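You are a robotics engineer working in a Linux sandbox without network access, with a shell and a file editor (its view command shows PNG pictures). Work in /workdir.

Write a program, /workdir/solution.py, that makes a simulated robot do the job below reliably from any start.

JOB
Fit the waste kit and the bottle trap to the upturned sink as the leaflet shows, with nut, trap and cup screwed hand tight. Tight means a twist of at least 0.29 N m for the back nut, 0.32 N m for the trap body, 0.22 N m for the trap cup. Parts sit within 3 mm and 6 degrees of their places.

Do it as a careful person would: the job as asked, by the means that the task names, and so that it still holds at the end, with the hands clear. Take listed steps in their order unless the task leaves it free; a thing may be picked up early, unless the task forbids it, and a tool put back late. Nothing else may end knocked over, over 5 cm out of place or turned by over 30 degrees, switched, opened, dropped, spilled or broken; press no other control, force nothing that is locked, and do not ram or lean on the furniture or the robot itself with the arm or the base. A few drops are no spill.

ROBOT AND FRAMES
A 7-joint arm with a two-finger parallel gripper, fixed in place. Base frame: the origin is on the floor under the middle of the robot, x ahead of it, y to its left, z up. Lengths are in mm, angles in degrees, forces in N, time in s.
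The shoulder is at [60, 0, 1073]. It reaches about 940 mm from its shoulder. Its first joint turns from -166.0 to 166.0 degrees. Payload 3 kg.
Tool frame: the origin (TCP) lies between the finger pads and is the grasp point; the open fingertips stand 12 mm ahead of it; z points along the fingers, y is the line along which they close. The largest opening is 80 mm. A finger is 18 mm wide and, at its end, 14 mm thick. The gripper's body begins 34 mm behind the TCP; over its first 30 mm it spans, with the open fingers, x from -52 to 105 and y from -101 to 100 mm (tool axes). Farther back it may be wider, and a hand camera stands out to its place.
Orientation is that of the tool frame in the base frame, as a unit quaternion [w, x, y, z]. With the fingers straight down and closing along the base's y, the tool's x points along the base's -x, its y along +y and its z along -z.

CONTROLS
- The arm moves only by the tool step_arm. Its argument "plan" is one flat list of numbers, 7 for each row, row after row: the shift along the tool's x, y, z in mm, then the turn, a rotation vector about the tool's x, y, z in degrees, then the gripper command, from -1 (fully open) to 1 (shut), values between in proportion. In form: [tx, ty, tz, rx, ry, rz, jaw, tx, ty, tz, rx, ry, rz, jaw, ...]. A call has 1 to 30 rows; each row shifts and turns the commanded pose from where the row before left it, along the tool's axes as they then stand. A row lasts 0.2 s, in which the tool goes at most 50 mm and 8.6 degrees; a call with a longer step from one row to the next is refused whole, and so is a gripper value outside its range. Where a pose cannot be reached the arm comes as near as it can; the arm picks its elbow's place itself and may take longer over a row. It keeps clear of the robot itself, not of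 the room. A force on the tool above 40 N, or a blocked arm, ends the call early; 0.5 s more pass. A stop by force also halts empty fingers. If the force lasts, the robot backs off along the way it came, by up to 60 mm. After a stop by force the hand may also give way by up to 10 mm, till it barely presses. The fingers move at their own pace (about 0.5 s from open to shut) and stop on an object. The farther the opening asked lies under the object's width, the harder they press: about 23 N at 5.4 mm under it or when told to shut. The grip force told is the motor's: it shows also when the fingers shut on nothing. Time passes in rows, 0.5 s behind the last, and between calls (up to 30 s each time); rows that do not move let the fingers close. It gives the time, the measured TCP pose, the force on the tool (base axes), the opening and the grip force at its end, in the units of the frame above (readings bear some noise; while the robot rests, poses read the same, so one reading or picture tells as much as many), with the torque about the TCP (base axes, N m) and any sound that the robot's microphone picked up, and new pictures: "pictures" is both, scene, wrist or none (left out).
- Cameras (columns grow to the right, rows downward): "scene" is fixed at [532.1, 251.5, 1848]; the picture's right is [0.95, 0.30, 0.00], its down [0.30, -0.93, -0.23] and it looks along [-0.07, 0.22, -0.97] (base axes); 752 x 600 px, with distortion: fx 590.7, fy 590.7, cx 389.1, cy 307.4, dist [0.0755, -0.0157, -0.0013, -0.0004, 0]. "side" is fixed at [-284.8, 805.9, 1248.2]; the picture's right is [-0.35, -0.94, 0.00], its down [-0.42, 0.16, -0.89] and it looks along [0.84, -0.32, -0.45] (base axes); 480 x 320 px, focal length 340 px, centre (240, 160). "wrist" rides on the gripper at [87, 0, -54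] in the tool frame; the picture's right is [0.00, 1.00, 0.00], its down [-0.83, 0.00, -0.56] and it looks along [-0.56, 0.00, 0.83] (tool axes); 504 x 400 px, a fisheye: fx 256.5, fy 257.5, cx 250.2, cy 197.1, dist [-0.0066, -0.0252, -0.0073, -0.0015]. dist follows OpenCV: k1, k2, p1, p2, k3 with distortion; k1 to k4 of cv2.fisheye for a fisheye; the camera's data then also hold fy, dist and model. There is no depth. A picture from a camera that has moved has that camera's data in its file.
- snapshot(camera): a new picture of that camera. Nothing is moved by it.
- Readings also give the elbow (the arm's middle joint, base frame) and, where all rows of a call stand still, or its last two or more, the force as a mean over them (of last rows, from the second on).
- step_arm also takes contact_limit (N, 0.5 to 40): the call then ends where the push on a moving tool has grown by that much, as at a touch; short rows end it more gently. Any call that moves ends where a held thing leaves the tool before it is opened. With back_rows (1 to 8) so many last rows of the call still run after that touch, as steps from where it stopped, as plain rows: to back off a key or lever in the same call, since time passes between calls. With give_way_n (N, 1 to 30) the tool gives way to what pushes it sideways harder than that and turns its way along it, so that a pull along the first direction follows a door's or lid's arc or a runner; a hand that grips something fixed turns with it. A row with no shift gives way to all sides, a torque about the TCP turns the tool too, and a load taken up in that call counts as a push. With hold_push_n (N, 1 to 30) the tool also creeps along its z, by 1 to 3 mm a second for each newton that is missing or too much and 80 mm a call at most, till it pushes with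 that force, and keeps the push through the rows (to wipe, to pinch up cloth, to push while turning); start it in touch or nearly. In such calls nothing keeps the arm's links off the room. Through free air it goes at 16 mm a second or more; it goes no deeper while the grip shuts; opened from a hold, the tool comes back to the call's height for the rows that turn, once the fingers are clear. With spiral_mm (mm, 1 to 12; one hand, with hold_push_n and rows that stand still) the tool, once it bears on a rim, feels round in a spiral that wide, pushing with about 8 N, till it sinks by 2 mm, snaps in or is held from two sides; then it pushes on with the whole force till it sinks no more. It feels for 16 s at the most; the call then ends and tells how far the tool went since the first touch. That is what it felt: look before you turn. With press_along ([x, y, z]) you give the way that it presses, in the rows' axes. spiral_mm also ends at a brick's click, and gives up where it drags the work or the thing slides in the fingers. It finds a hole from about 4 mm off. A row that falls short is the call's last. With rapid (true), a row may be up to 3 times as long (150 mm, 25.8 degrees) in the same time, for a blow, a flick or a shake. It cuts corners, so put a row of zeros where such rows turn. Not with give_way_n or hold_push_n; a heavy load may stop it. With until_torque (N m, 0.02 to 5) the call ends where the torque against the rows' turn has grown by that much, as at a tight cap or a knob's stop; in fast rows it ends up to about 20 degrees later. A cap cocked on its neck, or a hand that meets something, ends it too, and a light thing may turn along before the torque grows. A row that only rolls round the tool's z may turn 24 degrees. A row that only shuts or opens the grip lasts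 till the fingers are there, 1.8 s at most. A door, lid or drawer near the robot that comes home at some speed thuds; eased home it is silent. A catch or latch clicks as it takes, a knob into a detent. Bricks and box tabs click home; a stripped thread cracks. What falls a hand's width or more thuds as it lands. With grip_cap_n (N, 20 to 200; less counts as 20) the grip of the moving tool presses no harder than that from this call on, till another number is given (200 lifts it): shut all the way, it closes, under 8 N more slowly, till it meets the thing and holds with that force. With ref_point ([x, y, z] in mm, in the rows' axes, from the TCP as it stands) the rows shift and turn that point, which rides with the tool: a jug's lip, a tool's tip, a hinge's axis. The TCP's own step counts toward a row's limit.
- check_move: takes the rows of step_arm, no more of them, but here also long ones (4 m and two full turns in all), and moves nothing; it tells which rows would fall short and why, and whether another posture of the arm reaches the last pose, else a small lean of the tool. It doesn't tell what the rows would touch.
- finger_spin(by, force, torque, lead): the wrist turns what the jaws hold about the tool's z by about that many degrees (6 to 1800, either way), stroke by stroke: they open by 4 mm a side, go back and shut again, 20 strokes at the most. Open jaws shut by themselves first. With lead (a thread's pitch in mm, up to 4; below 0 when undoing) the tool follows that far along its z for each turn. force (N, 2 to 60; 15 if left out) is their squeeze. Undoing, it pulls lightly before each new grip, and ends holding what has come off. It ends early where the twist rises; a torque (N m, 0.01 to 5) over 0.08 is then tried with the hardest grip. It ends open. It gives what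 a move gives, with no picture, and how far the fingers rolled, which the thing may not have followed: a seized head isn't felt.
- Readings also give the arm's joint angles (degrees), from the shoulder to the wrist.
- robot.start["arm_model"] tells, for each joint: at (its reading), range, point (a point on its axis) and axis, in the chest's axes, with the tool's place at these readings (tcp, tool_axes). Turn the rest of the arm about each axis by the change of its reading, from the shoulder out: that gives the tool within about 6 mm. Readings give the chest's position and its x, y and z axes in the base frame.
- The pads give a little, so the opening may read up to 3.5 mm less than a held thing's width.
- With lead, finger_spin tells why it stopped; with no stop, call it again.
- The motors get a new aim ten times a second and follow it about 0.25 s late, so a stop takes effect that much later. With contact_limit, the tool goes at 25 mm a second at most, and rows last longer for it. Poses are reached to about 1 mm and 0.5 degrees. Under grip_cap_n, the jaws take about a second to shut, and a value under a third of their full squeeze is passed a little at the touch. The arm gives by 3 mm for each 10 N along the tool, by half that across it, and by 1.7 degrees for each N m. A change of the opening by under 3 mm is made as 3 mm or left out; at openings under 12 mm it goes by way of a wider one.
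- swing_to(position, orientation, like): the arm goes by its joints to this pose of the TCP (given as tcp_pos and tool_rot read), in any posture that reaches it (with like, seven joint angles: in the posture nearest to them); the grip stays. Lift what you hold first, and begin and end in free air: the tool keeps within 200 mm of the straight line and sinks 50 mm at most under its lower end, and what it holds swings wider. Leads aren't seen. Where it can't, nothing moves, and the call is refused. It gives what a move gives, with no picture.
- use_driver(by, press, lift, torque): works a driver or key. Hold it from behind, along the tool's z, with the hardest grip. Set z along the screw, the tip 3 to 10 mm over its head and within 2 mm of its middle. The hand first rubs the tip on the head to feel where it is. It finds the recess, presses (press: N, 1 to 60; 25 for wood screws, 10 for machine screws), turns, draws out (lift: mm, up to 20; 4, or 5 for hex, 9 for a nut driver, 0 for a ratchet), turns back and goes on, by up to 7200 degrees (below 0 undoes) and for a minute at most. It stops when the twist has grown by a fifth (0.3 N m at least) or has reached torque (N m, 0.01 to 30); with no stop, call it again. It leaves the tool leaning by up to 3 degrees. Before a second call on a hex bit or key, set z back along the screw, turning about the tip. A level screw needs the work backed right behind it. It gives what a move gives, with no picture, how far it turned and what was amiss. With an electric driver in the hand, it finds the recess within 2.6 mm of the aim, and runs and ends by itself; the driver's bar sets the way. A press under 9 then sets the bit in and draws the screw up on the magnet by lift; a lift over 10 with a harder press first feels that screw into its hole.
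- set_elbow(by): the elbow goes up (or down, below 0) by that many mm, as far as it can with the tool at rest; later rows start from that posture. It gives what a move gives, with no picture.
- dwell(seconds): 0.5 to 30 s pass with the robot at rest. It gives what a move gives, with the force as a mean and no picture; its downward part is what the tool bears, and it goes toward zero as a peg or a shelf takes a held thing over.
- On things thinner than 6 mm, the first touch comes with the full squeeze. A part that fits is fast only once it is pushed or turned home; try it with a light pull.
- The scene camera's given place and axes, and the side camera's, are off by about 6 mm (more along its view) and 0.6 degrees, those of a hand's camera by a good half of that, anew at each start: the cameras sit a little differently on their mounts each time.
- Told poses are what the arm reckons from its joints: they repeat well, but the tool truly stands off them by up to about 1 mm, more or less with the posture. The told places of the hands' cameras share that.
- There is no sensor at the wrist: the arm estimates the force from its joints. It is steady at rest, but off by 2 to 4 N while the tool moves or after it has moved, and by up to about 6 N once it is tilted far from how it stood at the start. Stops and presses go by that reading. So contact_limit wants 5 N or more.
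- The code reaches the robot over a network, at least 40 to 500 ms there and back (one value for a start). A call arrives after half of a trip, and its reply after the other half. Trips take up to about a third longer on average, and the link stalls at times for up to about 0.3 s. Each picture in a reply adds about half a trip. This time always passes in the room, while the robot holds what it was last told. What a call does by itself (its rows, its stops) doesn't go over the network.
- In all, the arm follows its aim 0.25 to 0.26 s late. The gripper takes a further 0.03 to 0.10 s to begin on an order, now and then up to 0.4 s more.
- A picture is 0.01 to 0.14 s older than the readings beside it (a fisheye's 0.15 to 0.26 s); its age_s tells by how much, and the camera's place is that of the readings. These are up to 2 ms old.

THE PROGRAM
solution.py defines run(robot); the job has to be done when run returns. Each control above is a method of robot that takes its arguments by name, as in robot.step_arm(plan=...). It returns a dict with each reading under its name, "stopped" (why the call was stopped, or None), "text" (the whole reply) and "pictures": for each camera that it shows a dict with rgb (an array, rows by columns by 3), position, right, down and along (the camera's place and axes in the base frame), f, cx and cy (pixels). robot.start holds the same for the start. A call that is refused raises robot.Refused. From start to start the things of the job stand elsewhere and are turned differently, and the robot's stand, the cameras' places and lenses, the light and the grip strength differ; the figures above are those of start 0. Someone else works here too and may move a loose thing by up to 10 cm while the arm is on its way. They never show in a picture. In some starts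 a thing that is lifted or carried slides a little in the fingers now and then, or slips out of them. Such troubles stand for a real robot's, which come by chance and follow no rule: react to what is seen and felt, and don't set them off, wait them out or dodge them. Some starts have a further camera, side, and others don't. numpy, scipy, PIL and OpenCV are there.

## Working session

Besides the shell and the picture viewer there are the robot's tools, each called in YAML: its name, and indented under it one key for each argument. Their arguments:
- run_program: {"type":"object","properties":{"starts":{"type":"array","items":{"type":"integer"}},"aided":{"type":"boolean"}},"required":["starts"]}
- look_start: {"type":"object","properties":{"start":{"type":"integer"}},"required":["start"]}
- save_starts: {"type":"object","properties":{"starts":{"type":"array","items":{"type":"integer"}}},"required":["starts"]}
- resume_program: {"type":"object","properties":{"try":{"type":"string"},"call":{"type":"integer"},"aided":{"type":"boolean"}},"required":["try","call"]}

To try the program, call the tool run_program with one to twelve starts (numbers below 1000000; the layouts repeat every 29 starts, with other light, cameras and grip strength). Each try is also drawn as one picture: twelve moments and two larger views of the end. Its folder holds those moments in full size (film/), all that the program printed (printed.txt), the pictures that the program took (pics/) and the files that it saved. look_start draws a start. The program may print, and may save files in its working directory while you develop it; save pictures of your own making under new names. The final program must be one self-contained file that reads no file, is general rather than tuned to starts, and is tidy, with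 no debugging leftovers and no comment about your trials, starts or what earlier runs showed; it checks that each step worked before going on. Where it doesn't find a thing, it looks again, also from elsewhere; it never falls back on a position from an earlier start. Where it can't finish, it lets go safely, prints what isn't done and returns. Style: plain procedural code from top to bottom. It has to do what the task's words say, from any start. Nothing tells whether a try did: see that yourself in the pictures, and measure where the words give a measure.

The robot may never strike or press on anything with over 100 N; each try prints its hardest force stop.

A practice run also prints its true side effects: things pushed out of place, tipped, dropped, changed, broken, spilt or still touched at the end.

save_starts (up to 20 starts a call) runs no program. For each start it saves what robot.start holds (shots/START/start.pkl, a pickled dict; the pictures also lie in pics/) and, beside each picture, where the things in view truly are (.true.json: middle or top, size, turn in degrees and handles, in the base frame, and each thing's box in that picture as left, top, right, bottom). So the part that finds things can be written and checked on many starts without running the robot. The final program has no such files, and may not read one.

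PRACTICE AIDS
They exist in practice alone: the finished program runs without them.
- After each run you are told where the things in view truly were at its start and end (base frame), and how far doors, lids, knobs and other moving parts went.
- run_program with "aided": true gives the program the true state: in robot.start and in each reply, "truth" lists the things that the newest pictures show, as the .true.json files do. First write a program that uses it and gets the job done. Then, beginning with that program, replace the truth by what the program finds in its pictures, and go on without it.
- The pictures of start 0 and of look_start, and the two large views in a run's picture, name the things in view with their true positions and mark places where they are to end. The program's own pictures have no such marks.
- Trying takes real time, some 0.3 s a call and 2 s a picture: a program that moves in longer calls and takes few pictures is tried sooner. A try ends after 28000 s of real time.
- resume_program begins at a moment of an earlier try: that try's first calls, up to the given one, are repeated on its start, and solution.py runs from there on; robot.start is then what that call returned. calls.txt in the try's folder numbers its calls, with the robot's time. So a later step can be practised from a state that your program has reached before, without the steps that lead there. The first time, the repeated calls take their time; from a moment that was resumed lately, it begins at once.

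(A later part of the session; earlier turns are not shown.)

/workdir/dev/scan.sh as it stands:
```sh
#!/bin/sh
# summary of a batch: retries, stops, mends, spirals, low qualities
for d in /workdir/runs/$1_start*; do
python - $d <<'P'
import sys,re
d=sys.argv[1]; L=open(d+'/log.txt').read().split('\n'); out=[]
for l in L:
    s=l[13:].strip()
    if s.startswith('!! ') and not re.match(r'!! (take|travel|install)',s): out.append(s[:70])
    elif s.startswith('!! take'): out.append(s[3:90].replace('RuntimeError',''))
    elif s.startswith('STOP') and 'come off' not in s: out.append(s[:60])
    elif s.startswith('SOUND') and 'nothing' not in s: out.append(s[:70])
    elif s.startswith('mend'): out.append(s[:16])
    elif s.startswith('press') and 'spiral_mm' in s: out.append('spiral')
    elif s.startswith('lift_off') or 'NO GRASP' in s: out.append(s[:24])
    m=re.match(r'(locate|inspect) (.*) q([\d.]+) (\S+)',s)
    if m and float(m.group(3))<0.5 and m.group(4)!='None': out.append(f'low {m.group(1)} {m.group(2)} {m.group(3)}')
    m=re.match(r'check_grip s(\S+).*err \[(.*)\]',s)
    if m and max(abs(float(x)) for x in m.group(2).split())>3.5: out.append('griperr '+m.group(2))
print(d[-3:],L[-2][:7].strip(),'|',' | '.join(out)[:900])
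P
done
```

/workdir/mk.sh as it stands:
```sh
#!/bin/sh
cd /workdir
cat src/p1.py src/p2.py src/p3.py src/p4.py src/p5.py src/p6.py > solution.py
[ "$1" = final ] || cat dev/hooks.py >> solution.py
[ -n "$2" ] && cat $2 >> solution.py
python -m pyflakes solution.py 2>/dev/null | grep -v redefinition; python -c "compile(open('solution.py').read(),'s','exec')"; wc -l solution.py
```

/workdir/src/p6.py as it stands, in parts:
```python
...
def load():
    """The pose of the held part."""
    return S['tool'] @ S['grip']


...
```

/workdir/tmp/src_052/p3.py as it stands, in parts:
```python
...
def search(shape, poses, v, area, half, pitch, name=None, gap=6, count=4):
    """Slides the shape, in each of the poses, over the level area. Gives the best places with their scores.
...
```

```bash
cd /workdir; dev/scan.sh 055; for s in 272 282; do grep "inspect cup seal" runs/055_start$s/log.txt | cut -c1-160; done; for s in 276 277 280; do grep "inspect slip washer" runs/055_start$s/log.txt | cut -c1-160; done; grep -B6 -A8 STOP runs/055_start282/log.txt | cut -c1-180
```

```text
272 1372 | take back nut:  the back nut is no longer where it was q 0.71 w 72.8 v43 | STOP stopped in row 4: the held thing left the tool; the com | STOP stopped in row 4: the held thing left the tool; the com | take dip tube:  stopped in row 4: the held thing left the tool; the command
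273 1070 | 
274 1030 | 
276 1152 | mend trap body v | take trap cup:  the trap cup is no longer where it was q 0.7 w 73.6 v86
277 1001 | 
279 992 | mend rubber seal
280 1072 | 
281 996 | mend back nut v4
282 986 | STOP stopped in row 1: the held thing left the tool; the com
283 1112 | mend rubber seal
284 1126 | take back nut:  the back nut is no longer where it was q 0.76 w 72.5 v45
285 1264 | mend rubber seal | take back nut:  the back nut is no longer where it was q 0.67 w 72.8 v48
  1215 c440   inspect cup seal q0.68 [  0.6  -0.  127.9] h-0.0 l1.2 TRUE [389.0, 544.0, 980.0] y15.0 t0 v130
   826 c294   inspect cup seal q0.67 [  0.4   0.1 128.1] h-0.1 l1.2 TRUE [316.0, 470.0, 980.0] y17.0 t0 v75
   328 c124   inspect slip washer q0.74 [-0.4  0.6 32.3] h-0.0 l0.9 TRUE [530.0, 404.0, 885.0] y13.0 t0 v44
   328 c133   inspect slip washer q0.68 [-0.1  0.2 34. ] h0.0 l0.3 TRUE [424.0, 510.0, 885.0] y-164.0 t0 v42
   352 c130   inspect slip washer q0.75 [-0.   0.4 32.6] h-0.0 l0.6 TRUE [459.0, 544.0, 885.0] y-166.0 t0 v42
   258 c108   plan slip washer tilt0 lean0 m51 room3.8 z7 v35
   273 c113    creep left 0.0  v36
   276 c116    check_grip s0.84 w6.8 [ -0.8 -26.6   6.7] h-89.6 l178.6 err [ 0.4  0.7 -0.5] y-45.0 t0 v37
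   284 c119   check_grip s0.87 w6.8 [ -0.9 -26.7   6.9] h-89.6 l179.2 err [-0.6  0.3 -0.9] y45.0 t1 v38
   284 c119   find_stack s0.7 [317.9 474.  851.8] h-44.2 l0.0 TRUE [321.0, 471.0, 835.0] y-45.0 t0 v38
   287 c121   check_grip s0.92 w6.8 [ -0.9 -26.9   6.9] h-89.6 l179.6 err [-1.1  0.2 -0.8] y46.0 t1 v39
   290 c123     STOP stopped in row 1: the held thing left the tool; the commanded pose is  [300.1 453.7 933.2] F [2.1, 0.1, 1.5]
   294 c126   recover  v39
   313 c135    find_stack s0.77 [318.6 473.4 851.8] h-44.8 l0.0 TRUE [321.0, 471.0, 835.0] y-45.0 t0 v42
   313 c135   inspect slip washer q0.78 [-0.8 -0.1 32.7] h0.0 l0.2 TRUE [317.0, 474.0, 885.0] y25.0 t0 v42
   313 c135  install === slip washer DONE cpu 40 v42
   313 c135   plan back nut tilt0 lean0 m48 room1.6 z7 v42
   334 c142    creep left 0.0  v43
   338 c145    check_grip s0.59 w61.3 [-0.7 -0.1  7.1] h75.0 l179.7 err [ 0.9 -0.1 -0.4] y-174.0 t0 v44
   345 c147   check_grip s0.65 w61.3 [-1.2 -0.2  6.9] h75.0 l179.7 err [-0.3 -0.1  0.1] y96.0 t0 v45
```

```bash
cd /workdir && ./mk.sh final && cp -r src tmp/src_056 && grep -n -i -E "truth|open\(|pickle|debug|trial|start [0-9]|run [0-9]|layout|earlier" solution.py; awk 'length>120' solution.py | wc -l; grep -n "print(" solution.py; md5sum solution.py
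```

```text
1502 solution.py
0
1467:            print(f'{name}: {why}')
1501:        print(f'Stopped: {why}. Not fitted:', ', '.join(missing) or 'nothing')
03705631f1a3085dd68478ccda292733  solution.py
```

run_program:
  starts: [286,287,288,289,290,291,292,293,294,295,296,297]

```text
start 286: the program ran to its end; ended at 957 s after 321 calls; force stops 0; side effects: none; picture: runs/056_start286/film.png
truly, at the start (base frame, mm): rubber seal middle [219.0, 587.0, 762.0], turned -45.0 degrees; overflow collar middle [222.0, 792.0, 762.0], turned -108.0 degrees; slip washer middle [290.0, 658.0, 762.0], turned -45.0 degrees; dip tube middle [803.0, 226.0, 789.0], turned 11.0 degrees; cup seal middle [580.0, 226.0, 762.0], turned -45.0 degrees; back nut middle [103.0, 631.0, 759.0], turned -107.0 degrees; trap body middle [757.0, 303.0, 780.0], turned 143.0 degrees; trap cup middle [409.0, 264.0, 777.0], turned -99.0 degrees
truly, at the end (base frame, mm): rubber seal middle [460.0, 474.0, 861.0], turned 14.0 degrees; overflow collar middle [472.0, 462.0, 873.0], turned -46.0 degrees; slip washer middle [461.0, 474.0, 885.0], turned -174.0 degrees; dip tube middle [460.0, 475.0, 974.0], turned 131.0 degrees; cup seal middle [461.0, 475.0, 980.0], turned 16.0 degrees; back nut middle [460.0, 475.0, 894.0], turned 69.0 degrees; trap body middle [471.0, 464.0, 946.0], turned -45.0 degrees; trap cup middle [460.0, 475.0, 1007.0], turned -39.0 degrees

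start 287: the program ran to its end; ended at 1128 s after 384 calls; force stops 0; side effects: none; picture: runs/056_start287/film.png
truly, at the start (base frame, mm): rubber seal middle [78.0, 658.0, 762.0], turned -45.0 degrees; overflow collar middle [87.0, 523.0, 762.0], turned -20.0 degrees; slip washer middle [148.0, 728.0, 762.0], turned -45.0 degrees; dip tube middle [407.0, 211.0, 789.0], turned -120.0 degrees; cup seal middle [438.0, 297.0, 762.0], turned -45.0 degrees; back nut middle [-7.0, 734.0, 759.0], turned 70.0 degrees; trap body middle [707.0, 318.0, 776.0], turned -65.0 degrees; trap cup middle [564.0, 145.0, 773.0], turned 75.0 degrees; upturned sink middle [321.0, 542.0, 835.0], turned -45.0 degrees; sink kit board middle [297.0, 523.0, 750.0], turned -45.0 degrees
truly, at the end (base frame, mm): rubber seal middle [318.0, 542.0, 861.0], turned 49.0 degrees; overflow collar middle [332.0, 528.0, 873.0], turned -45.0 degrees; slip washer middle [318.0, 543.0, 885.0], turned 46.0 degrees; dip tube middle [319.0, 543.0, 974.0], turned -64.0 degrees; cup seal middle [318.0, 542.0, 980.0], turned 42.0 degrees; back nut middle [318.0, 542.0, 894.0], turned -27.0 degrees; trap body middle [330.0, 531.0, 946.0], turned -45.0 degrees; trap cup middle [318.0, 542.0, 1007.0], turned 132.0 degrees; tile backer board middle [707.0, -424.0, 830.0], turned 135.0 degrees
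back nut: the back nut is no longer where it was

start 288: the program ran to its end; ended at 1011 s after 328 calls; force stops 0; side effects: none; picture: runs/056_start288/film.png
truly, at the start (base frame, mm): rubber seal middle [184.0, 622.0, 762.0], turned -45.0 degrees; overflow collar middle [110.0, 806.0, 762.0], turned -45.0 degrees; slip washer middle [254.0, 693.0, 762.0], turned -45.0 degrees; dip tube middle [621.0, 185.0, 789.0], turned -116.0 degrees; cup seal middle [544.0, 262.0, 762.0], turned -45.0 degrees; back nut middle [190.0, 480.0, 759.0], turned -141.0 degrees; trap body middle [684.0, 378.0, 780.0], turned -136.0 degrees; trap cup middle [759.0, 334.0, 777.0], turned 113.0 degrees; upturned sink middle [426.0, 507.0, 835.0], turned -45.0 degrees
truly, at the end (base frame, mm): rubber seal middle [423.0, 509.0, 861.0], turned 25.0 degrees; overflow collar middle [437.0, 495.0, 873.0], turned -45.0 degrees; slip washer middle [424.0, 508.0, 885.0], turned -162.0 degrees; dip tube middle [423.0, 508.0, 974.0], turned -56.0 degrees; cup seal middle [424.0, 507.0, 980.0], turned 4.0 degrees; back nut middle [424.0, 508.0, 894.0], turned -90.0 degrees; trap body middle [435.0, 497.0, 946.0], turned -46.0 degrees; trap cup middle [424.0, 508.0, 1007.0], turned 175.0 degrees

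start 289: the program ran to its end; ended at 1157 s after 401 calls; force stops 0; side effects: none; picture: runs/056_start289/film.png
truly, at the start (base frame, mm): rubber seal middle [290.0, 587.0, 762.0], turned -45.0 degrees; overflow collar middle [252.0, 787.0, 762.0], turned -110.0 degrees; slip washer middle [361.0, 658.0, 762.0], turned -45.0 degrees; dip tube middle [851.0, 281.0, 789.0], turned 68.0 degrees; cup seal middle [651.0, 226.0, 762.0], turned -45.0 degrees; back nut middle [214.0, 534.0, 759.0], turned -138.0 degrees; trap body middle [754.0, 60.0, 776.0], turned 31.0 degrees; trap cup middle [744.0, 194.0, 777.0], turned -148.0 degrees
truly, at the end (base frame, mm): rubber seal middle [529.0, 474.0, 861.0], turned -168.0 degrees; overflow collar middle [541.0, 461.0, 873.0], turned -46.0 degrees; slip washer middle [528.0, 474.0, 885.0], turned -168.0 degrees; dip tube middle [529.0, 474.0, 974.0], turned 38.0 degrees; cup seal middle [529.0, 474.0, 980.0], turned -74.0 degrees; back nut middle [529.0, 474.0, 894.0], turned -27.0 degrees; trap body middle [539.0, 463.0, 946.0], turned -46.0 degrees; trap cup middle [529.0, 474.0, 1007.0], turned -28.0 degrees
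trap cup: the trap cup is no longer where it was

start 290: the program ran to its end; ended at 1068 s after 365 calls; force stops 0; side effects: none; picture: runs/056_start290/film.png
truly, at the start (base frame, mm): rubber seal middle [254.0, 693.0, 762.0], turned -45.0 degrees; overflow collar middle [185.0, 622.0, 762.0], turned 120.0 degrees; slip washer middle [325.0, 764.0, 762.0], turned -45.0 degrees; dip tube middle [793.0, 285.0, 789.0], turned 2.0 degrees; cup seal middle [615.0, 333.0, 762.0], turned -45.0 degrees; back nut middle [322.0, 480.0, 758.0], turned 58.0 degrees; trap body middle [722.0, 459.0, 780.0], turned -138.0 degrees; trap cup middle [708.0, 176.0, 777.0], turned 0.0 degrees
truly, at the end (base frame, mm): rubber seal middle [494.0, 581.0, 861.0], turned 11.0 degrees; overflow collar middle [506.0, 568.0, 873.0], turned -45.0 degrees; slip washer middle [493.0, 579.0, 885.0], turned 16.0 degrees; dip tube middle [494.0, 580.0, 974.0], turned 60.0 degrees; cup seal middle [494.0, 580.0, 980.0], turned 11.0 degrees; back nut middle [494.0, 580.0, 894.0], turned -98.0 degrees; trap body middle [505.0, 569.0, 946.0], turned -45.0 degrees; trap cup middle [494.0, 580.0, 1007.0], turned 60.0 degrees

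start 291: the program ran to its end; ended at 1088 s after 332 calls; force stops 0; side effects: none; picture: runs/056_start291/film.png
truly, at the start (base frame, mm): rubber seal middle [219.0, 587.0, 762.0], turned -45.0 degrees; overflow collar middle [236.0, 767.0, 762.0], turned -157.0 degrees; slip washer middle [290.0, 658.0, 762.0], turned -45.0 degrees; dip tube middle [691.0, 149.0, 789.0], turned -145.0 degrees; cup seal middle [580.0, 227.0, 762.0], turned -45.0 degrees; back nut middle [357.0, 755.0, 759.0], turned -141.0 degrees; trap body middle [736.0, 361.0, 779.0], turned -169.0 degrees; trap cup middle [655.0, 67.0, 777.0], turned -157.0 degrees
truly, at the end (base frame, mm): rubber seal middle [460.0, 473.0, 861.0], turned -161.0 degrees; overflow collar middle [472.0, 460.0, 873.0], turned -45.0 degrees; slip washer middle [459.0, 474.0, 885.0], turned -165.0 degrees; dip tube middle [460.0, 473.0, 974.0], turned -28.0 degrees; cup seal middle [459.0, 473.0, 980.0], turned 12.0 degrees; back nut middle [459.0, 473.0, 894.0], turned -120.0 degrees; trap body middle [470.0, 462.0, 946.0], turned -44.0 degrees; trap cup middle [459.0, 473.0, 1007.0], turned -38.0 degrees

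start 292: the program ran to its end; ended at 1076 s after 367 calls; force stops 0; side effects: none; picture: runs/056_start292/film.png
truly, at the start (base frame, mm): rubber seal middle [148.0, 516.0, 762.0], turned -45.0 degrees; overflow collar middle [176.0, 734.0, 762.0], turned 133.0 degrees; slip washer middle [219.0, 587.0, 762.0], turned -45.0 degrees; dip tube middle [541.0, 36.0, 789.0], turned -105.0 degrees; cup seal middle [509.0, 156.0, 762.0], turned -45.0 degrees; back nut middle [149.0, 393.0, 759.0], turned -121.0 degrees; trap body middle [718.0, 253.0, 778.0], turned -9.0 degrees; trap cup middle [378.0, 158.0, 777.0], turned 129.0 degrees; upturned sink middle [391.0, 401.0, 835.0], turned -45.0 degrees; sink kit board middle [368.0, 382.0, 750.0], turned -45.0 degrees
truly, at the end (base frame, mm): rubber seal middle [386.0, 403.0, 861.0], turned 15.0 degrees; overflow collar middle [399.0, 390.0, 873.0], turned -45.0 degrees; slip washer middle [386.0, 403.0, 885.0], turned -168.0 degrees; dip tube middle [387.0, 403.0, 974.0], turned 15.0 degrees; cup seal middle [387.0, 402.0, 980.0], turned 12.0 degrees; back nut middle [387.0, 403.0, 894.0], turned -125.0 degrees; trap body middle [398.0, 391.0, 946.0], turned -46.0 degrees; trap cup middle [387.0, 403.0, 1007.0], turned -138.0 degrees

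start 293: the program ran to its end; ended at 950 s after 310 calls; force stops 0; side effects: none; picture: runs/056_start293/film.png
truly, at the start (base frame, mm): rubber seal middle [290.0, 446.0, 762.0], turned -45.0 degrees; overflow collar middle [240.0, 636.0, 762.0], turned 0.0 degrees; slip washer middle [360.0, 516.0, 762.0], turned -45.0 degrees; dip tube middle [768.0, 14.0, 789.0], turned 63.0 degrees; cup seal middle [651.0, 85.0, 762.0], turned -45.0 degrees; back nut middle [160.0, 490.0, 759.0], turned -2.0 degrees; trap body middle [811.0, 222.0, 776.0], turned 30.0 degrees; trap cup middle [730.0, -58.0, 777.0], turned 29.0 degrees
truly, at the end (base frame, mm): rubber seal middle [530.0, 332.0, 861.0], turned 11.0 degrees; overflow collar middle [544.0, 319.0, 873.0], turned -45.0 degrees; slip washer middle [530.0, 332.0, 885.0], turned 25.0 degrees; dip tube middle [531.0, 333.0, 974.0], turned 88.0 degrees; cup seal middle [531.0, 332.0, 980.0], turned -17.0 degrees; back nut middle [531.0, 333.0, 894.0], turned -101.0 degrees; trap body middle [541.0, 321.0, 946.0], turned -50.0 degrees; trap cup middle [531.0, 333.0, 1007.0], turned 56.0 degrees

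start 294: the program ran to its end; ended at 1026 s after 350 calls; force stops 0; side effects: none; picture: runs/056_start294/film.png
truly, at the start (base frame, mm): rubber seal middle [254.0, 622.0, 762.0], turned -45.0 degrees; overflow collar middle [225.0, 771.0, 762.0], turned 33.0 degrees; slip washer middle [325.0, 693.0, 762.0], turned -45.0 degrees; dip tube middle [542.0, 217.0, 789.0], turned 64.0 degrees; cup seal middle [615.0, 262.0, 762.0], turned -45.0 degrees; back nut middle [123.0, 694.0, 759.0], turned -5.0 degrees; trap body middle [832.0, 268.0, 779.0], turned -158.0 degrees; trap cup middle [718.0, 289.0, 777.0], turned 44.0 degrees
truly, at the end (base frame, mm): rubber seal middle [495.0, 509.0, 861.0], turned 9.0 degrees; overflow collar middle [507.0, 496.0, 873.0], turned -45.0 degrees; slip washer middle [494.0, 510.0, 885.0], turned -167.0 degrees; dip tube middle [495.0, 510.0, 974.0], turned -177.0 degrees; cup seal middle [494.0, 510.0, 980.0], turned 14.0 degrees; back nut middle [494.0, 509.0, 894.0], turned -59.0 degrees; trap body middle [505.0, 498.0, 946.0], turned -46.0 degrees; trap cup middle [494.0, 509.0, 1007.0], turned 165.0 degrees

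start 295: the program ran to its end; ended at 1108 s after 363 calls; force stops 0; side effects: none; picture: runs/056_start295/film.png
truly, at the start (base frame, mm): rubber seal middle [184.0, 622.0, 762.0], turned -45.0 degrees; overflow collar middle [141.0, 810.0, 762.0], turned 114.0 degrees; slip washer middle [255.0, 693.0, 762.0], turned -45.0 degrees; dip tube middle [742.0, 368.0, 789.0], turned 133.0 degrees; cup seal middle [544.0, 262.0, 762.0], turned -45.0 degrees; back nut middle [39.0, 657.0, 759.0], turned 128.0 degrees; trap body middle [808.0, 255.0, 776.0], turned -53.0 degrees; trap cup middle [667.0, 210.0, 777.0], turned 61.0 degrees
truly, at the end (base frame, mm): rubber seal middle [425.0, 509.0, 861.0], turned 11.0 degrees; overflow collar middle [438.0, 496.0, 873.0], turned -44.0 degrees; slip washer middle [425.0, 509.0, 885.0], turned -165.0 degrees; dip tube middle [425.0, 508.0, 974.0], turned -162.0 degrees; cup seal middle [425.0, 508.0, 980.0], turned 37.0 degrees; back nut middle [425.0, 508.0, 894.0], turned 120.0 degrees; trap body middle [436.0, 497.0, 946.0], turned -45.0 degrees; trap cup middle [425.0, 508.0, 1007.0], turned 122.0 degrees

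start 296: the program ran to its end; ended at 1148 s after 360 calls; force stops 0; side effects: none; picture: runs/056_start296/film.png
truly, at the start (base frame, mm): rubber seal middle [219.0, 587.0, 762.0], turned -45.0 degrees; overflow collar middle [222.0, 817.0, 762.0], turned -158.0 degrees; slip washer middle [290.0, 658.0, 762.0], turned -45.0 degrees; dip tube middle [692.0, 160.0, 789.0], turned -57.0 degrees; cup seal middle [580.0, 226.0, 762.0], turned -45.0 degrees; back nut middle [147.0, 710.0, 759.0], turned 45.0 degrees; trap body middle [748.0, 268.0, 780.0], turned -164.0 degrees; trap cup middle [605.0, 127.0, 777.0], turned 52.0 degrees; upturned sink middle [462.0, 471.0, 835.0], turned -45.0 degrees; sink kit board middle [438.0, 453.0, 750.0], turned -45.0 degrees
truly, at the end (base frame, mm): rubber seal middle [459.0, 473.0, 861.0], turned -167.0 degrees; overflow collar middle [471.0, 461.0, 873.0], turned -45.0 degrees; slip washer middle [459.0, 474.0, 885.0], turned -164.0 degrees; dip tube middle [459.0, 474.0, 974.0], turned 67.0 degrees; cup seal middle [459.0, 473.0, 980.0], turned -76.0 degrees; back nut middle [459.0, 474.0, 894.0], turned -23.0 degrees; trap body middle [470.0, 462.0, 946.0], turned -46.0 degrees; trap cup middle [459.0, 474.0, 1007.0], turned 175.0 degrees

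start 297: the program ran to its end; ended at 1088 s after 335 calls; force stops 0; side effects: none; picture: runs/056_start297/film.png
truly, at the start (base frame, mm): rubber seal middle [219.0, 587.0, 762.0], turned -45.0 degrees; overflow collar middle [183.0, 768.0, 762.0], turned 175.0 degrees; slip washer middle [290.0, 658.0, 762.0], turned -45.0 degrees; dip tube middle [563.0, 127.0, 789.0], turned 152.0 degrees; cup seal middle [580.0, 226.0, 762.0], turned -45.0 degrees; back nut middle [108.0, 617.0, 759.0], turned 70.0 degrees; trap body middle [785.0, 363.0, 773.0], turned -34.0 degrees; trap cup middle [764.0, 165.0, 777.0], turned -130.0 degrees
truly, at the end (base frame, mm): rubber seal middle [461.0, 474.0, 861.0], turned 12.0 degrees; overflow collar middle [474.0, 461.0, 873.0], turned -45.0 degrees; slip washer middle [460.0, 475.0, 885.0], turned -165.0 degrees; dip tube middle [461.0, 475.0, 974.0], turned -92.0 degrees; cup seal middle [461.0, 474.0, 980.0], turned 8.0 degrees; back nut middle [461.0, 475.0, 894.0], turned 1.0 degrees; trap body middle [472.0, 463.0, 946.0], turned -45.0 degrees; trap cup middle [461.0, 475.0, 1007.0], turned -13.0 degrees
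```

```bash
cd /workdir; cat > tmp/a4.py <<'E'
import glob,re,pickle,numpy as np
rows=[]
for d in sorted(glob.glob('/workdir/runs/0[345]*_start*')):
    try: L=open(d+'/log.txt').read().split('\n')
    except: continue
    if not any('=== trap cup DONE' in l for l in L): continue
    if d.split('/')[-1][:3] not in ('035','037','038','041','049','050','052','053','054','055'): continue
    i=max(k for k,l in enumerate(L) if '=== trap body DONE' in l)
    m=re.search(r'inspect trap body q(\S+) \[.*?\] h(\S+) .*TRUE .* y(\S+)',L[i-1])
    spins=[(k,l) for k,l in enumerate(L[:i]) if "spin ('trap body'" in l]
    last=re.search(r"\) (True|False) \['fingers rolled: (\S+)'",spins[-1][1])
    first=max(k for k,l in enumerate(L[:i]) if 'check_grip' in l)
    y0=re.search(r' y(\S+)',L[first]).group(1)
    cs=[re.search(r"\) (True|False) \['fingers rolled: (\S+)'",l).groups() for l in L if "spin ('trap cup'" in l]
    vs=sorted(glob.glob(d+'/v*.pkl'))
    t={x['name']:x for x in pickle.load(open(vs[-1],'rb'))['truth']}
    fin=t.get('trap body',{}).get('yaw'); sink=t.get('upturned sink',{}).get('yaw'); col=t.get('overflow collar',{}).get('yaw')
    rolled=[re.search(r"rolled: (\S+)'",l).group(1) for k,l in spins]
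    rows.append((fin,d[-12:],y0,m.group(2),m.group(3),last.groups(),cs[-1],sink,col,rolled))
for r in sorted(rows,key=lambda r:r[0] or 0):
    if r[0] is None or abs(r[0]+45.5)>0.6 or float(r[3])<0.8 or float(r[3])>6.3: print(*r)
import collections
print(collections.Counter(r[0] for r in rows)); print(collections.Counter(r[2] for r in rows)); print(collections.Counter(r[4] for r in rows))
e=np.array([float(r[3])-(float(r[4])+45) for r in rows]); print(e.mean(),e.std(),e.min(),e.max())
E
python tmp/a4.py; ls runs/056_start293 runs/056_start293/pics | head -20; grep -n "finger_spin" runs/056_start293/calls.txt
```

```text
-47.0 037_start183 -47.0 -0.7 -46.0 ('True', '1.0') ('True', '1.0') -46.0 -46.0 ['800.0', '270.0', '35.0', '1.0', '1.0']
-47.0 050_start231 -46.0 -0.7 -46.0 ('True', '19.0') ('True', '1.0') -46.0 -47.0 ['60.0', '800.0', '184.0', '19.0']
-47.0 050_start232 -45.0 0.7 -45.0 ('True', '1.0') ('True', '1.0') -46.0 -46.0 ['60.0', '800.0', '185.0', '35.0', '1.0', '1.0']
-46.0 035_start177 -46.0 -0.4 -45.0 ('True', '1.0') ('True', '1.0') -45.0 -45.0 ['800.0', '265.0', '1.0']
-46.0 037_start181 -46.0 -0.5 -46.0 ('True', '18.0') ('True', '1.0') -45.0 -45.0 ['800.0', '269.0', '18.0']
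-46.0 037_start187 -46.0 -0.8 -46.0 ('True', '19.0') ('True', '1.0') -45.0 -45.0 ['800.0', '261.0', '19.0']
-46.0 038_start198 -46.0 -0.6 -46.0 ('True', '15.0') ('True', '1.0') -45.0 -45.0 ['800.0', '280.0', '15.0']
-46.0 041_start205 -46.0 -1.0 -46.0 ('True', '1.0') ('True', '1.0') -45.0 -45.0 ['60.0', '800.0', '214.0', '1.0']
-46.0 041_start206 -46.0 -0.2 -45.0 ('True', '1.0') ('True', '1.0') -45.0 -44.0 ['60.0', '800.0', '177.0', '1.0']
-46.0 041_start209 -45.0 0.0 -46.0 ('True', '1.0') ('True', '1.0') -45.0 -45.0 ['60.0', '800.0', '192.0', '1.0']
-46.0 049_start219 -46.0 -0.6 -46.0 ('True', '15.0') ('True', '1.0') -45.0 -45.0 ['60.0', '800.0', '177.0', '15.0']
-46.0 049_start222 -46.0 -0.5 -46.0 ('False', '35.0') ('True', '1.0') -45.0 -46.0 ['60.0', '800.0', '195.0', '35.0', '1.0', '35.0']
-46.0 049_start223 -45.0 0.2 -45.0 ('True', '1.0') ('True', '1.0') -45.0 -46.0 ['60.0', '800.0', '185.0', '35.0', '1.0', '1.0']
-46.0 050_start226 -46.0 -0.6 -46.0 ('True', '19.0') ('True', '1.0') -45.0 -45.0 ['60.0', '800.0', '184.0', '19.0']
-46.0 050_start228 -46.0 -0.0 -46.0 ('True', '1.0') ('True', '1.0') -45.0 -45.0 ['60.0', '800.0', '177.0', '1.0']
-46.0 052_start243 -46.0 -0.5 -46.0 ('True', '1.0') ('True', '1.0') -45.0 -44.0 ['60.0', '800.0', '184.0', '35.0', '1.0', '1.0']
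-46.0 052_start245 -46.0 0.1 -46.0 ('True', '1.0') ('True', '1.0') -46.0 -45.0 ['60.0', '800.0', '184.0', '35.0', '1.0', '1.0']
-46.0 053_start250 -46.0 -0.7 -46.0 ('False', '35.0') ('True', '1.0') -45.0 -44.0 ['60.0', '800.0', '224.0', '35.0', '1.0', '35.0']
-46.0 053_start252 -46.0 0.3 -46.0 ('True', '1.0') ('True', '1.0') -45.0 -45.0 ['60.0', '800.0', '185.0', '35.0', '1.0', '1.0']
-46.0 053_start255 -46.0 -0.7 -46.0 ('True', '1.0') ('True', '1.0') -46.0 -45.0 ['60.0', '800.0', '184.0', '1.0']
-46.0 053_start269 -46.0 0.5 -45.0 ('True', '7.0') ('True', '1.0') -45.0 -45.0 ['60.0', '800.0', '188.0', '7.0']
-46.0 053_start275 -46.0 0.1 -45.0 ('True', '0.0') ('True', '1.0') -45.0 -45.0 ['60.0', '800.0', '221.0', '0.0']
-46.0 054_start260 -46.0 -0.0 -45.0 ('True', '1.0') ('True', '1.0') -46.0 -46.0 ['60.0', '800.0', '185.0', '35.0', '1.0', '1.0']
-46.0 054_start263 -46.0 -0.6 -46.0 ('True', '1.0') ('True', '2.0') -45.0 -44.0 ['60.0', '800.0', '214.0', '1.0']
-46.0 054_start265 -45.0 0.1 -45.0 ('True', '1.0') ('True', '1.0') -45.0 -46.0 ['60.0', '800.0', '184.0', '1.0']
-46.0 054_start267 -46.0 0.1 -46.0 ('True', '1.0') ('True', '1.0') -45.0 -45.0 ['60.0', '800.0', '177.0', '1.0']
-46.0 054_start270 -45.0 0.1 -45.0 ('True', '1.0') ('True', '1.0') -45.0 -45.0 ['60.0', '800.0', '185.0', '35.0', '1.0', '1.0']
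-46.0 055_start279 -47.0 -0.7 -46.0 ('True', '1.0') ('True', '1.0') -45.0 -46.0 ['60.0', '800.0', '178.0', '1.0']
-45.0 035_start172 -45.0 -0.4 -45.0 ('True', '1.0') ('True', '1.0') -45.0 -45.0 ['800.0', '260.0', '35.0', '1.0', '1.0']
-45.0 035_start174 -45.0 -0.6 -45.0 ('True', '18.0') ('True', '1.0') -45.0 -45.0 ['800.0', '280.0', '18.0']
-45.0 035_start176 -45.0 -0.3 -45.0 ('True', '1.0') ('True', '1.0') -45.0 -46.0 ['800.0', '270.0', '35.0', '1.0', '1.0']
-45.0 037_start182 -45.0 0.3 -45.0 ('True', '19.0') ('True', '1.0') -45.0 -46.0 ['800.0', '279.0', '19.0']
-45.0 038_start191 -45.0 0.1 -45.0 ('True', '1.0') ('True', '1.0') -45.0 -45.0 ['800.0', '254.0', '1.0']
-45.0 038_start200 -45.0 0.3 -45.0 ('True', '7.0') ('True', '1.0') -45.0 -45.0 ['800.0', '260.0', '35.0', '2.0', '7.0']
-45.0 038_start201 -45.0 0.4 -44.0 ('True', '15.0') ('True', '1.0') -44.0 -45.0 ['800.0', '269.0', '15.0']
-45.0 041_start203 -45.0 -0.6 -45.0 ('True', '15.0') ('True', '1.0') -44.0 -43.0 ['60.0', '800.0', '184.0', '15.0']
-45.0 049_start221 -45.0 0.6 -45.0 ('True', '7.0') ('True', '1.0') -45.0 -45.0 ['60.0', '800.0', '224.0', '7.0']
-45.0 050_start235 -45.0 0.1 -45.0 ('True', '21.0') ('True', '1.0') -45.0 -46.0 ['60.0', '800.0', '223.0', '35.0', '1.0', '21.0']
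-45.0 052_start244 -45.0 -0.2 -45.0 ('True', '22.0') ('True', '1.0') -45.0 -45.0 ['60.0', '800.0', '213.0', '22.0']
-45.0 052_start248 -45.0 0.7 -45.0 ('True', '1.0') ('True', '1.0') -45.0 -45.0 ['60.0', '800.0', '188.0', '1.0']
-45.0 053_start251 -45.0 -0.1 -45.0 ('True', '15.0') ('True', '1.0') -45.0 -45.0 ['60.0', '800.0', '184.0', '15.0']
-45.0 054_start264 -46.0 0.7 -44.0 ('True', '1.0') ('True', '1.0') -45.0 -45.0 ['60.0', '800.0', '178.0', '1.0']
-45.0 055_start273 -45.0 -0.1 -45.0 ('True', '1.0') ('True', '1.0') -45.0 -45.0 ['60.0', '800.0', '214.0', '1.0']
-45.0 055_start277 -45.0 0.1 -45.0 ('True', '1.0') ('True', '1.0') -45.0 -46.0 ['60.0', '800.0', '188.0', '1.0']
-45.0 055_start283 -45.0 0.3 -45.0 ('True', '14.0') ('True', '1.0') -45.0 -45.0 ['60.0', '800.0', '184.0', '14.0']
-45.0 055_start284 -45.0 0.4 -45.0 ('True', '1.0') ('True', '1.0') -45.0 -45.0 ['60.0', '800.0', '184.0', '1.0']
-44.0 038_start179 -46.0 3.4 -42.0 ('True', '15.0') ('True', '1.0') -45.0 -45.0 ['800.0', '269.0', '15.0']
-44.0 038_start193 -45.0 3.8 -41.0 ('True', '1.0') ('True', '1.0') -45.0 -45.0 ['800.0', '281.0', '1.0']
-44.0 041_start204 -44.0 1.7 -44.0 ('True', '1.0') ('True', '1.0') -45.0 -45.0 ['60.0', '800.0', '191.0', '1.0']
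-44.0 049_start225 -46.0 4.3 -40.0 ('True', '18.0') ('True', '1.0') -45.0 -45.0 ['60.0', '800.0', '184.0', '18.0']
-44.0 050_start229 -44.0 4.1 -41.0 ('False', '35.0') ('True', '1.0') -45.0 -44.0 ['60.0', '800.0', '178.0', '35.0', '1.0', '35.0']
-44.0 050_start230 -44.0 2.2 -42.0 ('True', '1.0') ('True', '1.0') -44.0 -44.0 ['60.0', '800.0', '177.0', '1.0']
-44.0 050_start233 -44.0 6.6 -38.0 ('True', '14.0') ('True', '1.0') -45.0 -45.0 ['60.0', '800.0', '177.0', '14.0']
-44.0 053_start256 -46.0 1.3 -44.0 ('True', '18.0') ('True', '1.0') -45.0 -45.0 ['60.0', '800.0', '177.0', '18.0']
-44.0 054_start266 -44.0 2.4 -43.0 ('True', '1.0') ('True', '1.0') -45.0 -45.0 ['60.0', '800.0', '177.0', '1.0']
-43.0 049_start215 -45.0 2.0 -43.0 ('True', '1.0') ('True', '1.0') -45.0 -45.0 ['60.0', '800.0', '213.0', '1.0']
-43.0 050_start236 -45.0 3.6 -41.0 ('True', '24.0') ('True', '1.0') -45.0 -45.0 ['60.0', '800.0', '184.0', '24.0']
-43.0 054_start271 -43.0 2.8 -43.0 ('True', '1.0') ('True', '1.0') -45.0 -45.0 ['60.0', '800.0', '177.0', '1.0']
-42.0 041_start211 -45.0 3.7 -41.0 ('True', '14.0') ('True', '1.0') -45.0 -45.0 ['60.0', '800.0', '177.0', '14.0']
-42.0 049_start213 -45.0 4.3 -41.0 ('False', '35.0') ('True', '1.0') -45.0 -46.0 ['60.0', '800.0', '235.0', '35.0', '1.0', '35.0']
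-42.0 052_start240 -47.0 2.8 -42.0 ('False', '35.0') ('True', '1.0') -45.0 -45.0 ['60.0', '800.0', '189.0', '35.0', '2.0', '35.0']
-42.0 052_start249 -45.0 3.5 -42.0 ('True', '14.0') ('True', '1.0') -45.0 -45.0 ['60.0', '800.0', '177.0', '14.0']
-41.0 053_start257 -46.0 4.1 -41.0 ('True', '1.0') ('True', '1.0') -45.0 -44.0 ['60.0', '800.0', '177.0', '1.0']
Counter({-45.0: 56, -46.0: 39, -44.0: 9, -42.0: 4, -47.0: 3, -43.0: 3, -41.0: 1})
Counter({'-45.0': 55, '-46.0': 47, '-44.0': 8, '-47.0': 4, '-43.0': 1})
Counter({'-45.0': 26, '-43.0': 21, '-46.0': 19, '-42.0': 15, '-44.0': 15, '-41.0': 13, '-40.0': 4, '-38.0': 1, '-39.0': 1})
0.1391304347826087 0.44324802207536584 -0.7999999999999998 1.3
runs/056_start293:
calls.txt
film
film.png
pics
printed.txt
solution.py

runs/056_start293/pics:
000_scene.json
000_scene.png
000_side.json
000_side.png
000_wrist.json
000_wrist.png
003_scene.json
003_scene.png
008_wrist.json
008_wrist.png
012_wrist.json
149:149 347.0 s finger_spin
152:152 401.9 s finger_spin
155:155 444.1 s finger_spin
156:156 455.4 s finger_spin
206:206 582.3 s finger_spin
209:209 636.4 s finger_spin
212:212 656.9 s finger_spin
213:213 669.1 s finger_spin
293:293 838.6 s finger_spin
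296:296 894.0 s finger_spin
299:299 914.9 s finger_spin
300:300 926.4 s finger_spin
```

```bash
cd /workdir && ls runs/056_start293/pics | grep png | tr '\n' ' '; sed -n 168,225p runs/056_start293/calls.txt | tr '\n' ';'; cat runs/056_start293/pics/008_wrist.json
```

```text
000_scene.png 000_side.png 000_wrist.png 003_scene.png 008_wrist.png 012_wrist.png 016_wrist.png 019_wrist.png 022_wrist.png 026_wrist.png 029_wrist.png 032_wrist.png 035_wrist.png 039_wrist.png 042_wrist.png 045_wrist.png 050_wrist.png 053_wrist.png 056_wrist.png 060_wrist.png 062_wrist.png 066_wrist.png 070_wrist.png 072_wrist.png 078_wrist.png 083_wrist.png 086_wrist.png 088_wrist.png 097_wrist.png 099_wrist.png 103_wrist.png 109_wrist.png 114_wrist.png 117_wrist.png 119_wrist.png 129_wrist.png 132_wrist.png 135_wrist.png 139_wrist.png 144_wrist.png 148_wrist.png 150_wrist.png 155_wrist.png 159_wrist.png 163_wrist.png 168_wrist.png 173_wrist.png 175_wrist.png 178_wrist.png 195_wrist.png 197_wrist.png 200_wrist.png 203_wrist.png 208_wrist.png 213_wrist.png 223_wrist.png 225_wrist.png 230_wrist.png 236_wrist.png 239_wrist.png 241_wrist.png 259_wrist.png 261_wrist.png 263_wrist.png 266_wrist.png 271_wrist.png 275_wrist.png 277_wrist.png 286_wrist.png 288_wrist.png 291_wrist.png 295_wrist.png 300_wrist.png 302_wrist.png 304_wrist.png 312_wrist.png 314_wrist.png 318_wrist.png 322_wrist.png 327_wrist.png 330_wrist.png 332_wrist.png 351_wrist.png 353_wrist.png 356_wrist.png 168 485.9 s step_arm;169 487.5 s step_arm;170 488.9 s step_arm;171 489.8 s step_arm;172 497.9 s step_arm;173 504.6 s step_arm;174 509.1 s step_arm;175 509.9 s step_arm;176 512.2 s step_arm;177 514.3 s step_arm;178 515.6 s step_arm;179 516.5 s step_arm;180 517.5 s step_arm;181 519.0 s step_arm;182 523.8 s step_arm;183 524.9 s set_elbow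;184 525.8 s step_arm;185 530.2 s step_arm;186 531.0 s step_arm;187 537.1 s step_arm;188 543.8 s step_arm;189 545.4 s step_arm;190 546.9 s set_elbow;191 547.7 s step_arm;192 548.7 s step_arm;193 551.2 s step_arm;194 552.8 s step_arm;195 554.2 s step_arm;196 555.1 s step_arm;197 563.6 s step_arm;198 565.3 s step_arm;199 566.2 s step_arm;200 569.1 s step_arm;201 570.0 s step_arm;202 572.6 s step_arm;203 573.5 s step_arm;204 575.3 s step_arm;205 576.4 s step_arm;206 582.3 s finger_spin;207 583.2 s step_arm;208 586.6 s step_arm;209 636.4 s finger_spin;210 637.3 s step_arm;211 640.7 s step_arm;212 656.9 s finger_spin;213 669.1 s finger_spin;214 670.4 s step_arm;215 672.0 s step_arm;216 672.8 s step_arm;217 677.0 s step_arm;218 677.9 s step_arm;219 682.3 s step_arm;220 683.1 s step_arm;221 689.8 s step_arm;222 695.5 s step_arm;223 696.4 s step_arm;224 697.4 s step_arm;225 699.9 s step_arm;{"position": [453.7, 418.4, 1059.7], "right": [0.7048, 0.7093, -0.007], "down": [0.5895, -0.5801, 0.5622], "along": [0.3947, -0.4005, -0.827], "f": 256.5, "cx": 250.2, "cy": 197.1, "fy": 257.5, "dist": [-0.0066, -0.0252, -0.0073, -0.0015], "model": "fisheye", "age_s": 0.219}
```

```bash
cd /workdir && python - <<'E'
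import cv2,numpy as np
ims=[]
for n in (197,200,203,208,213,223,225,230,236,239,241,259):
    im=cv2.imread(f'/workdir/runs/056_start293/pics/{n}_wrist.png'); cv2.putText(im,str(n),(5,18),0,0.6,(0,255,255),2); ims.append(im)
cv2.imwrite('/workdir/tmp/a1.png',np.vstack([np.hstack(ims[i:i+4]) for i in (0,4,8)]))
E
```

```text
(no output)
```

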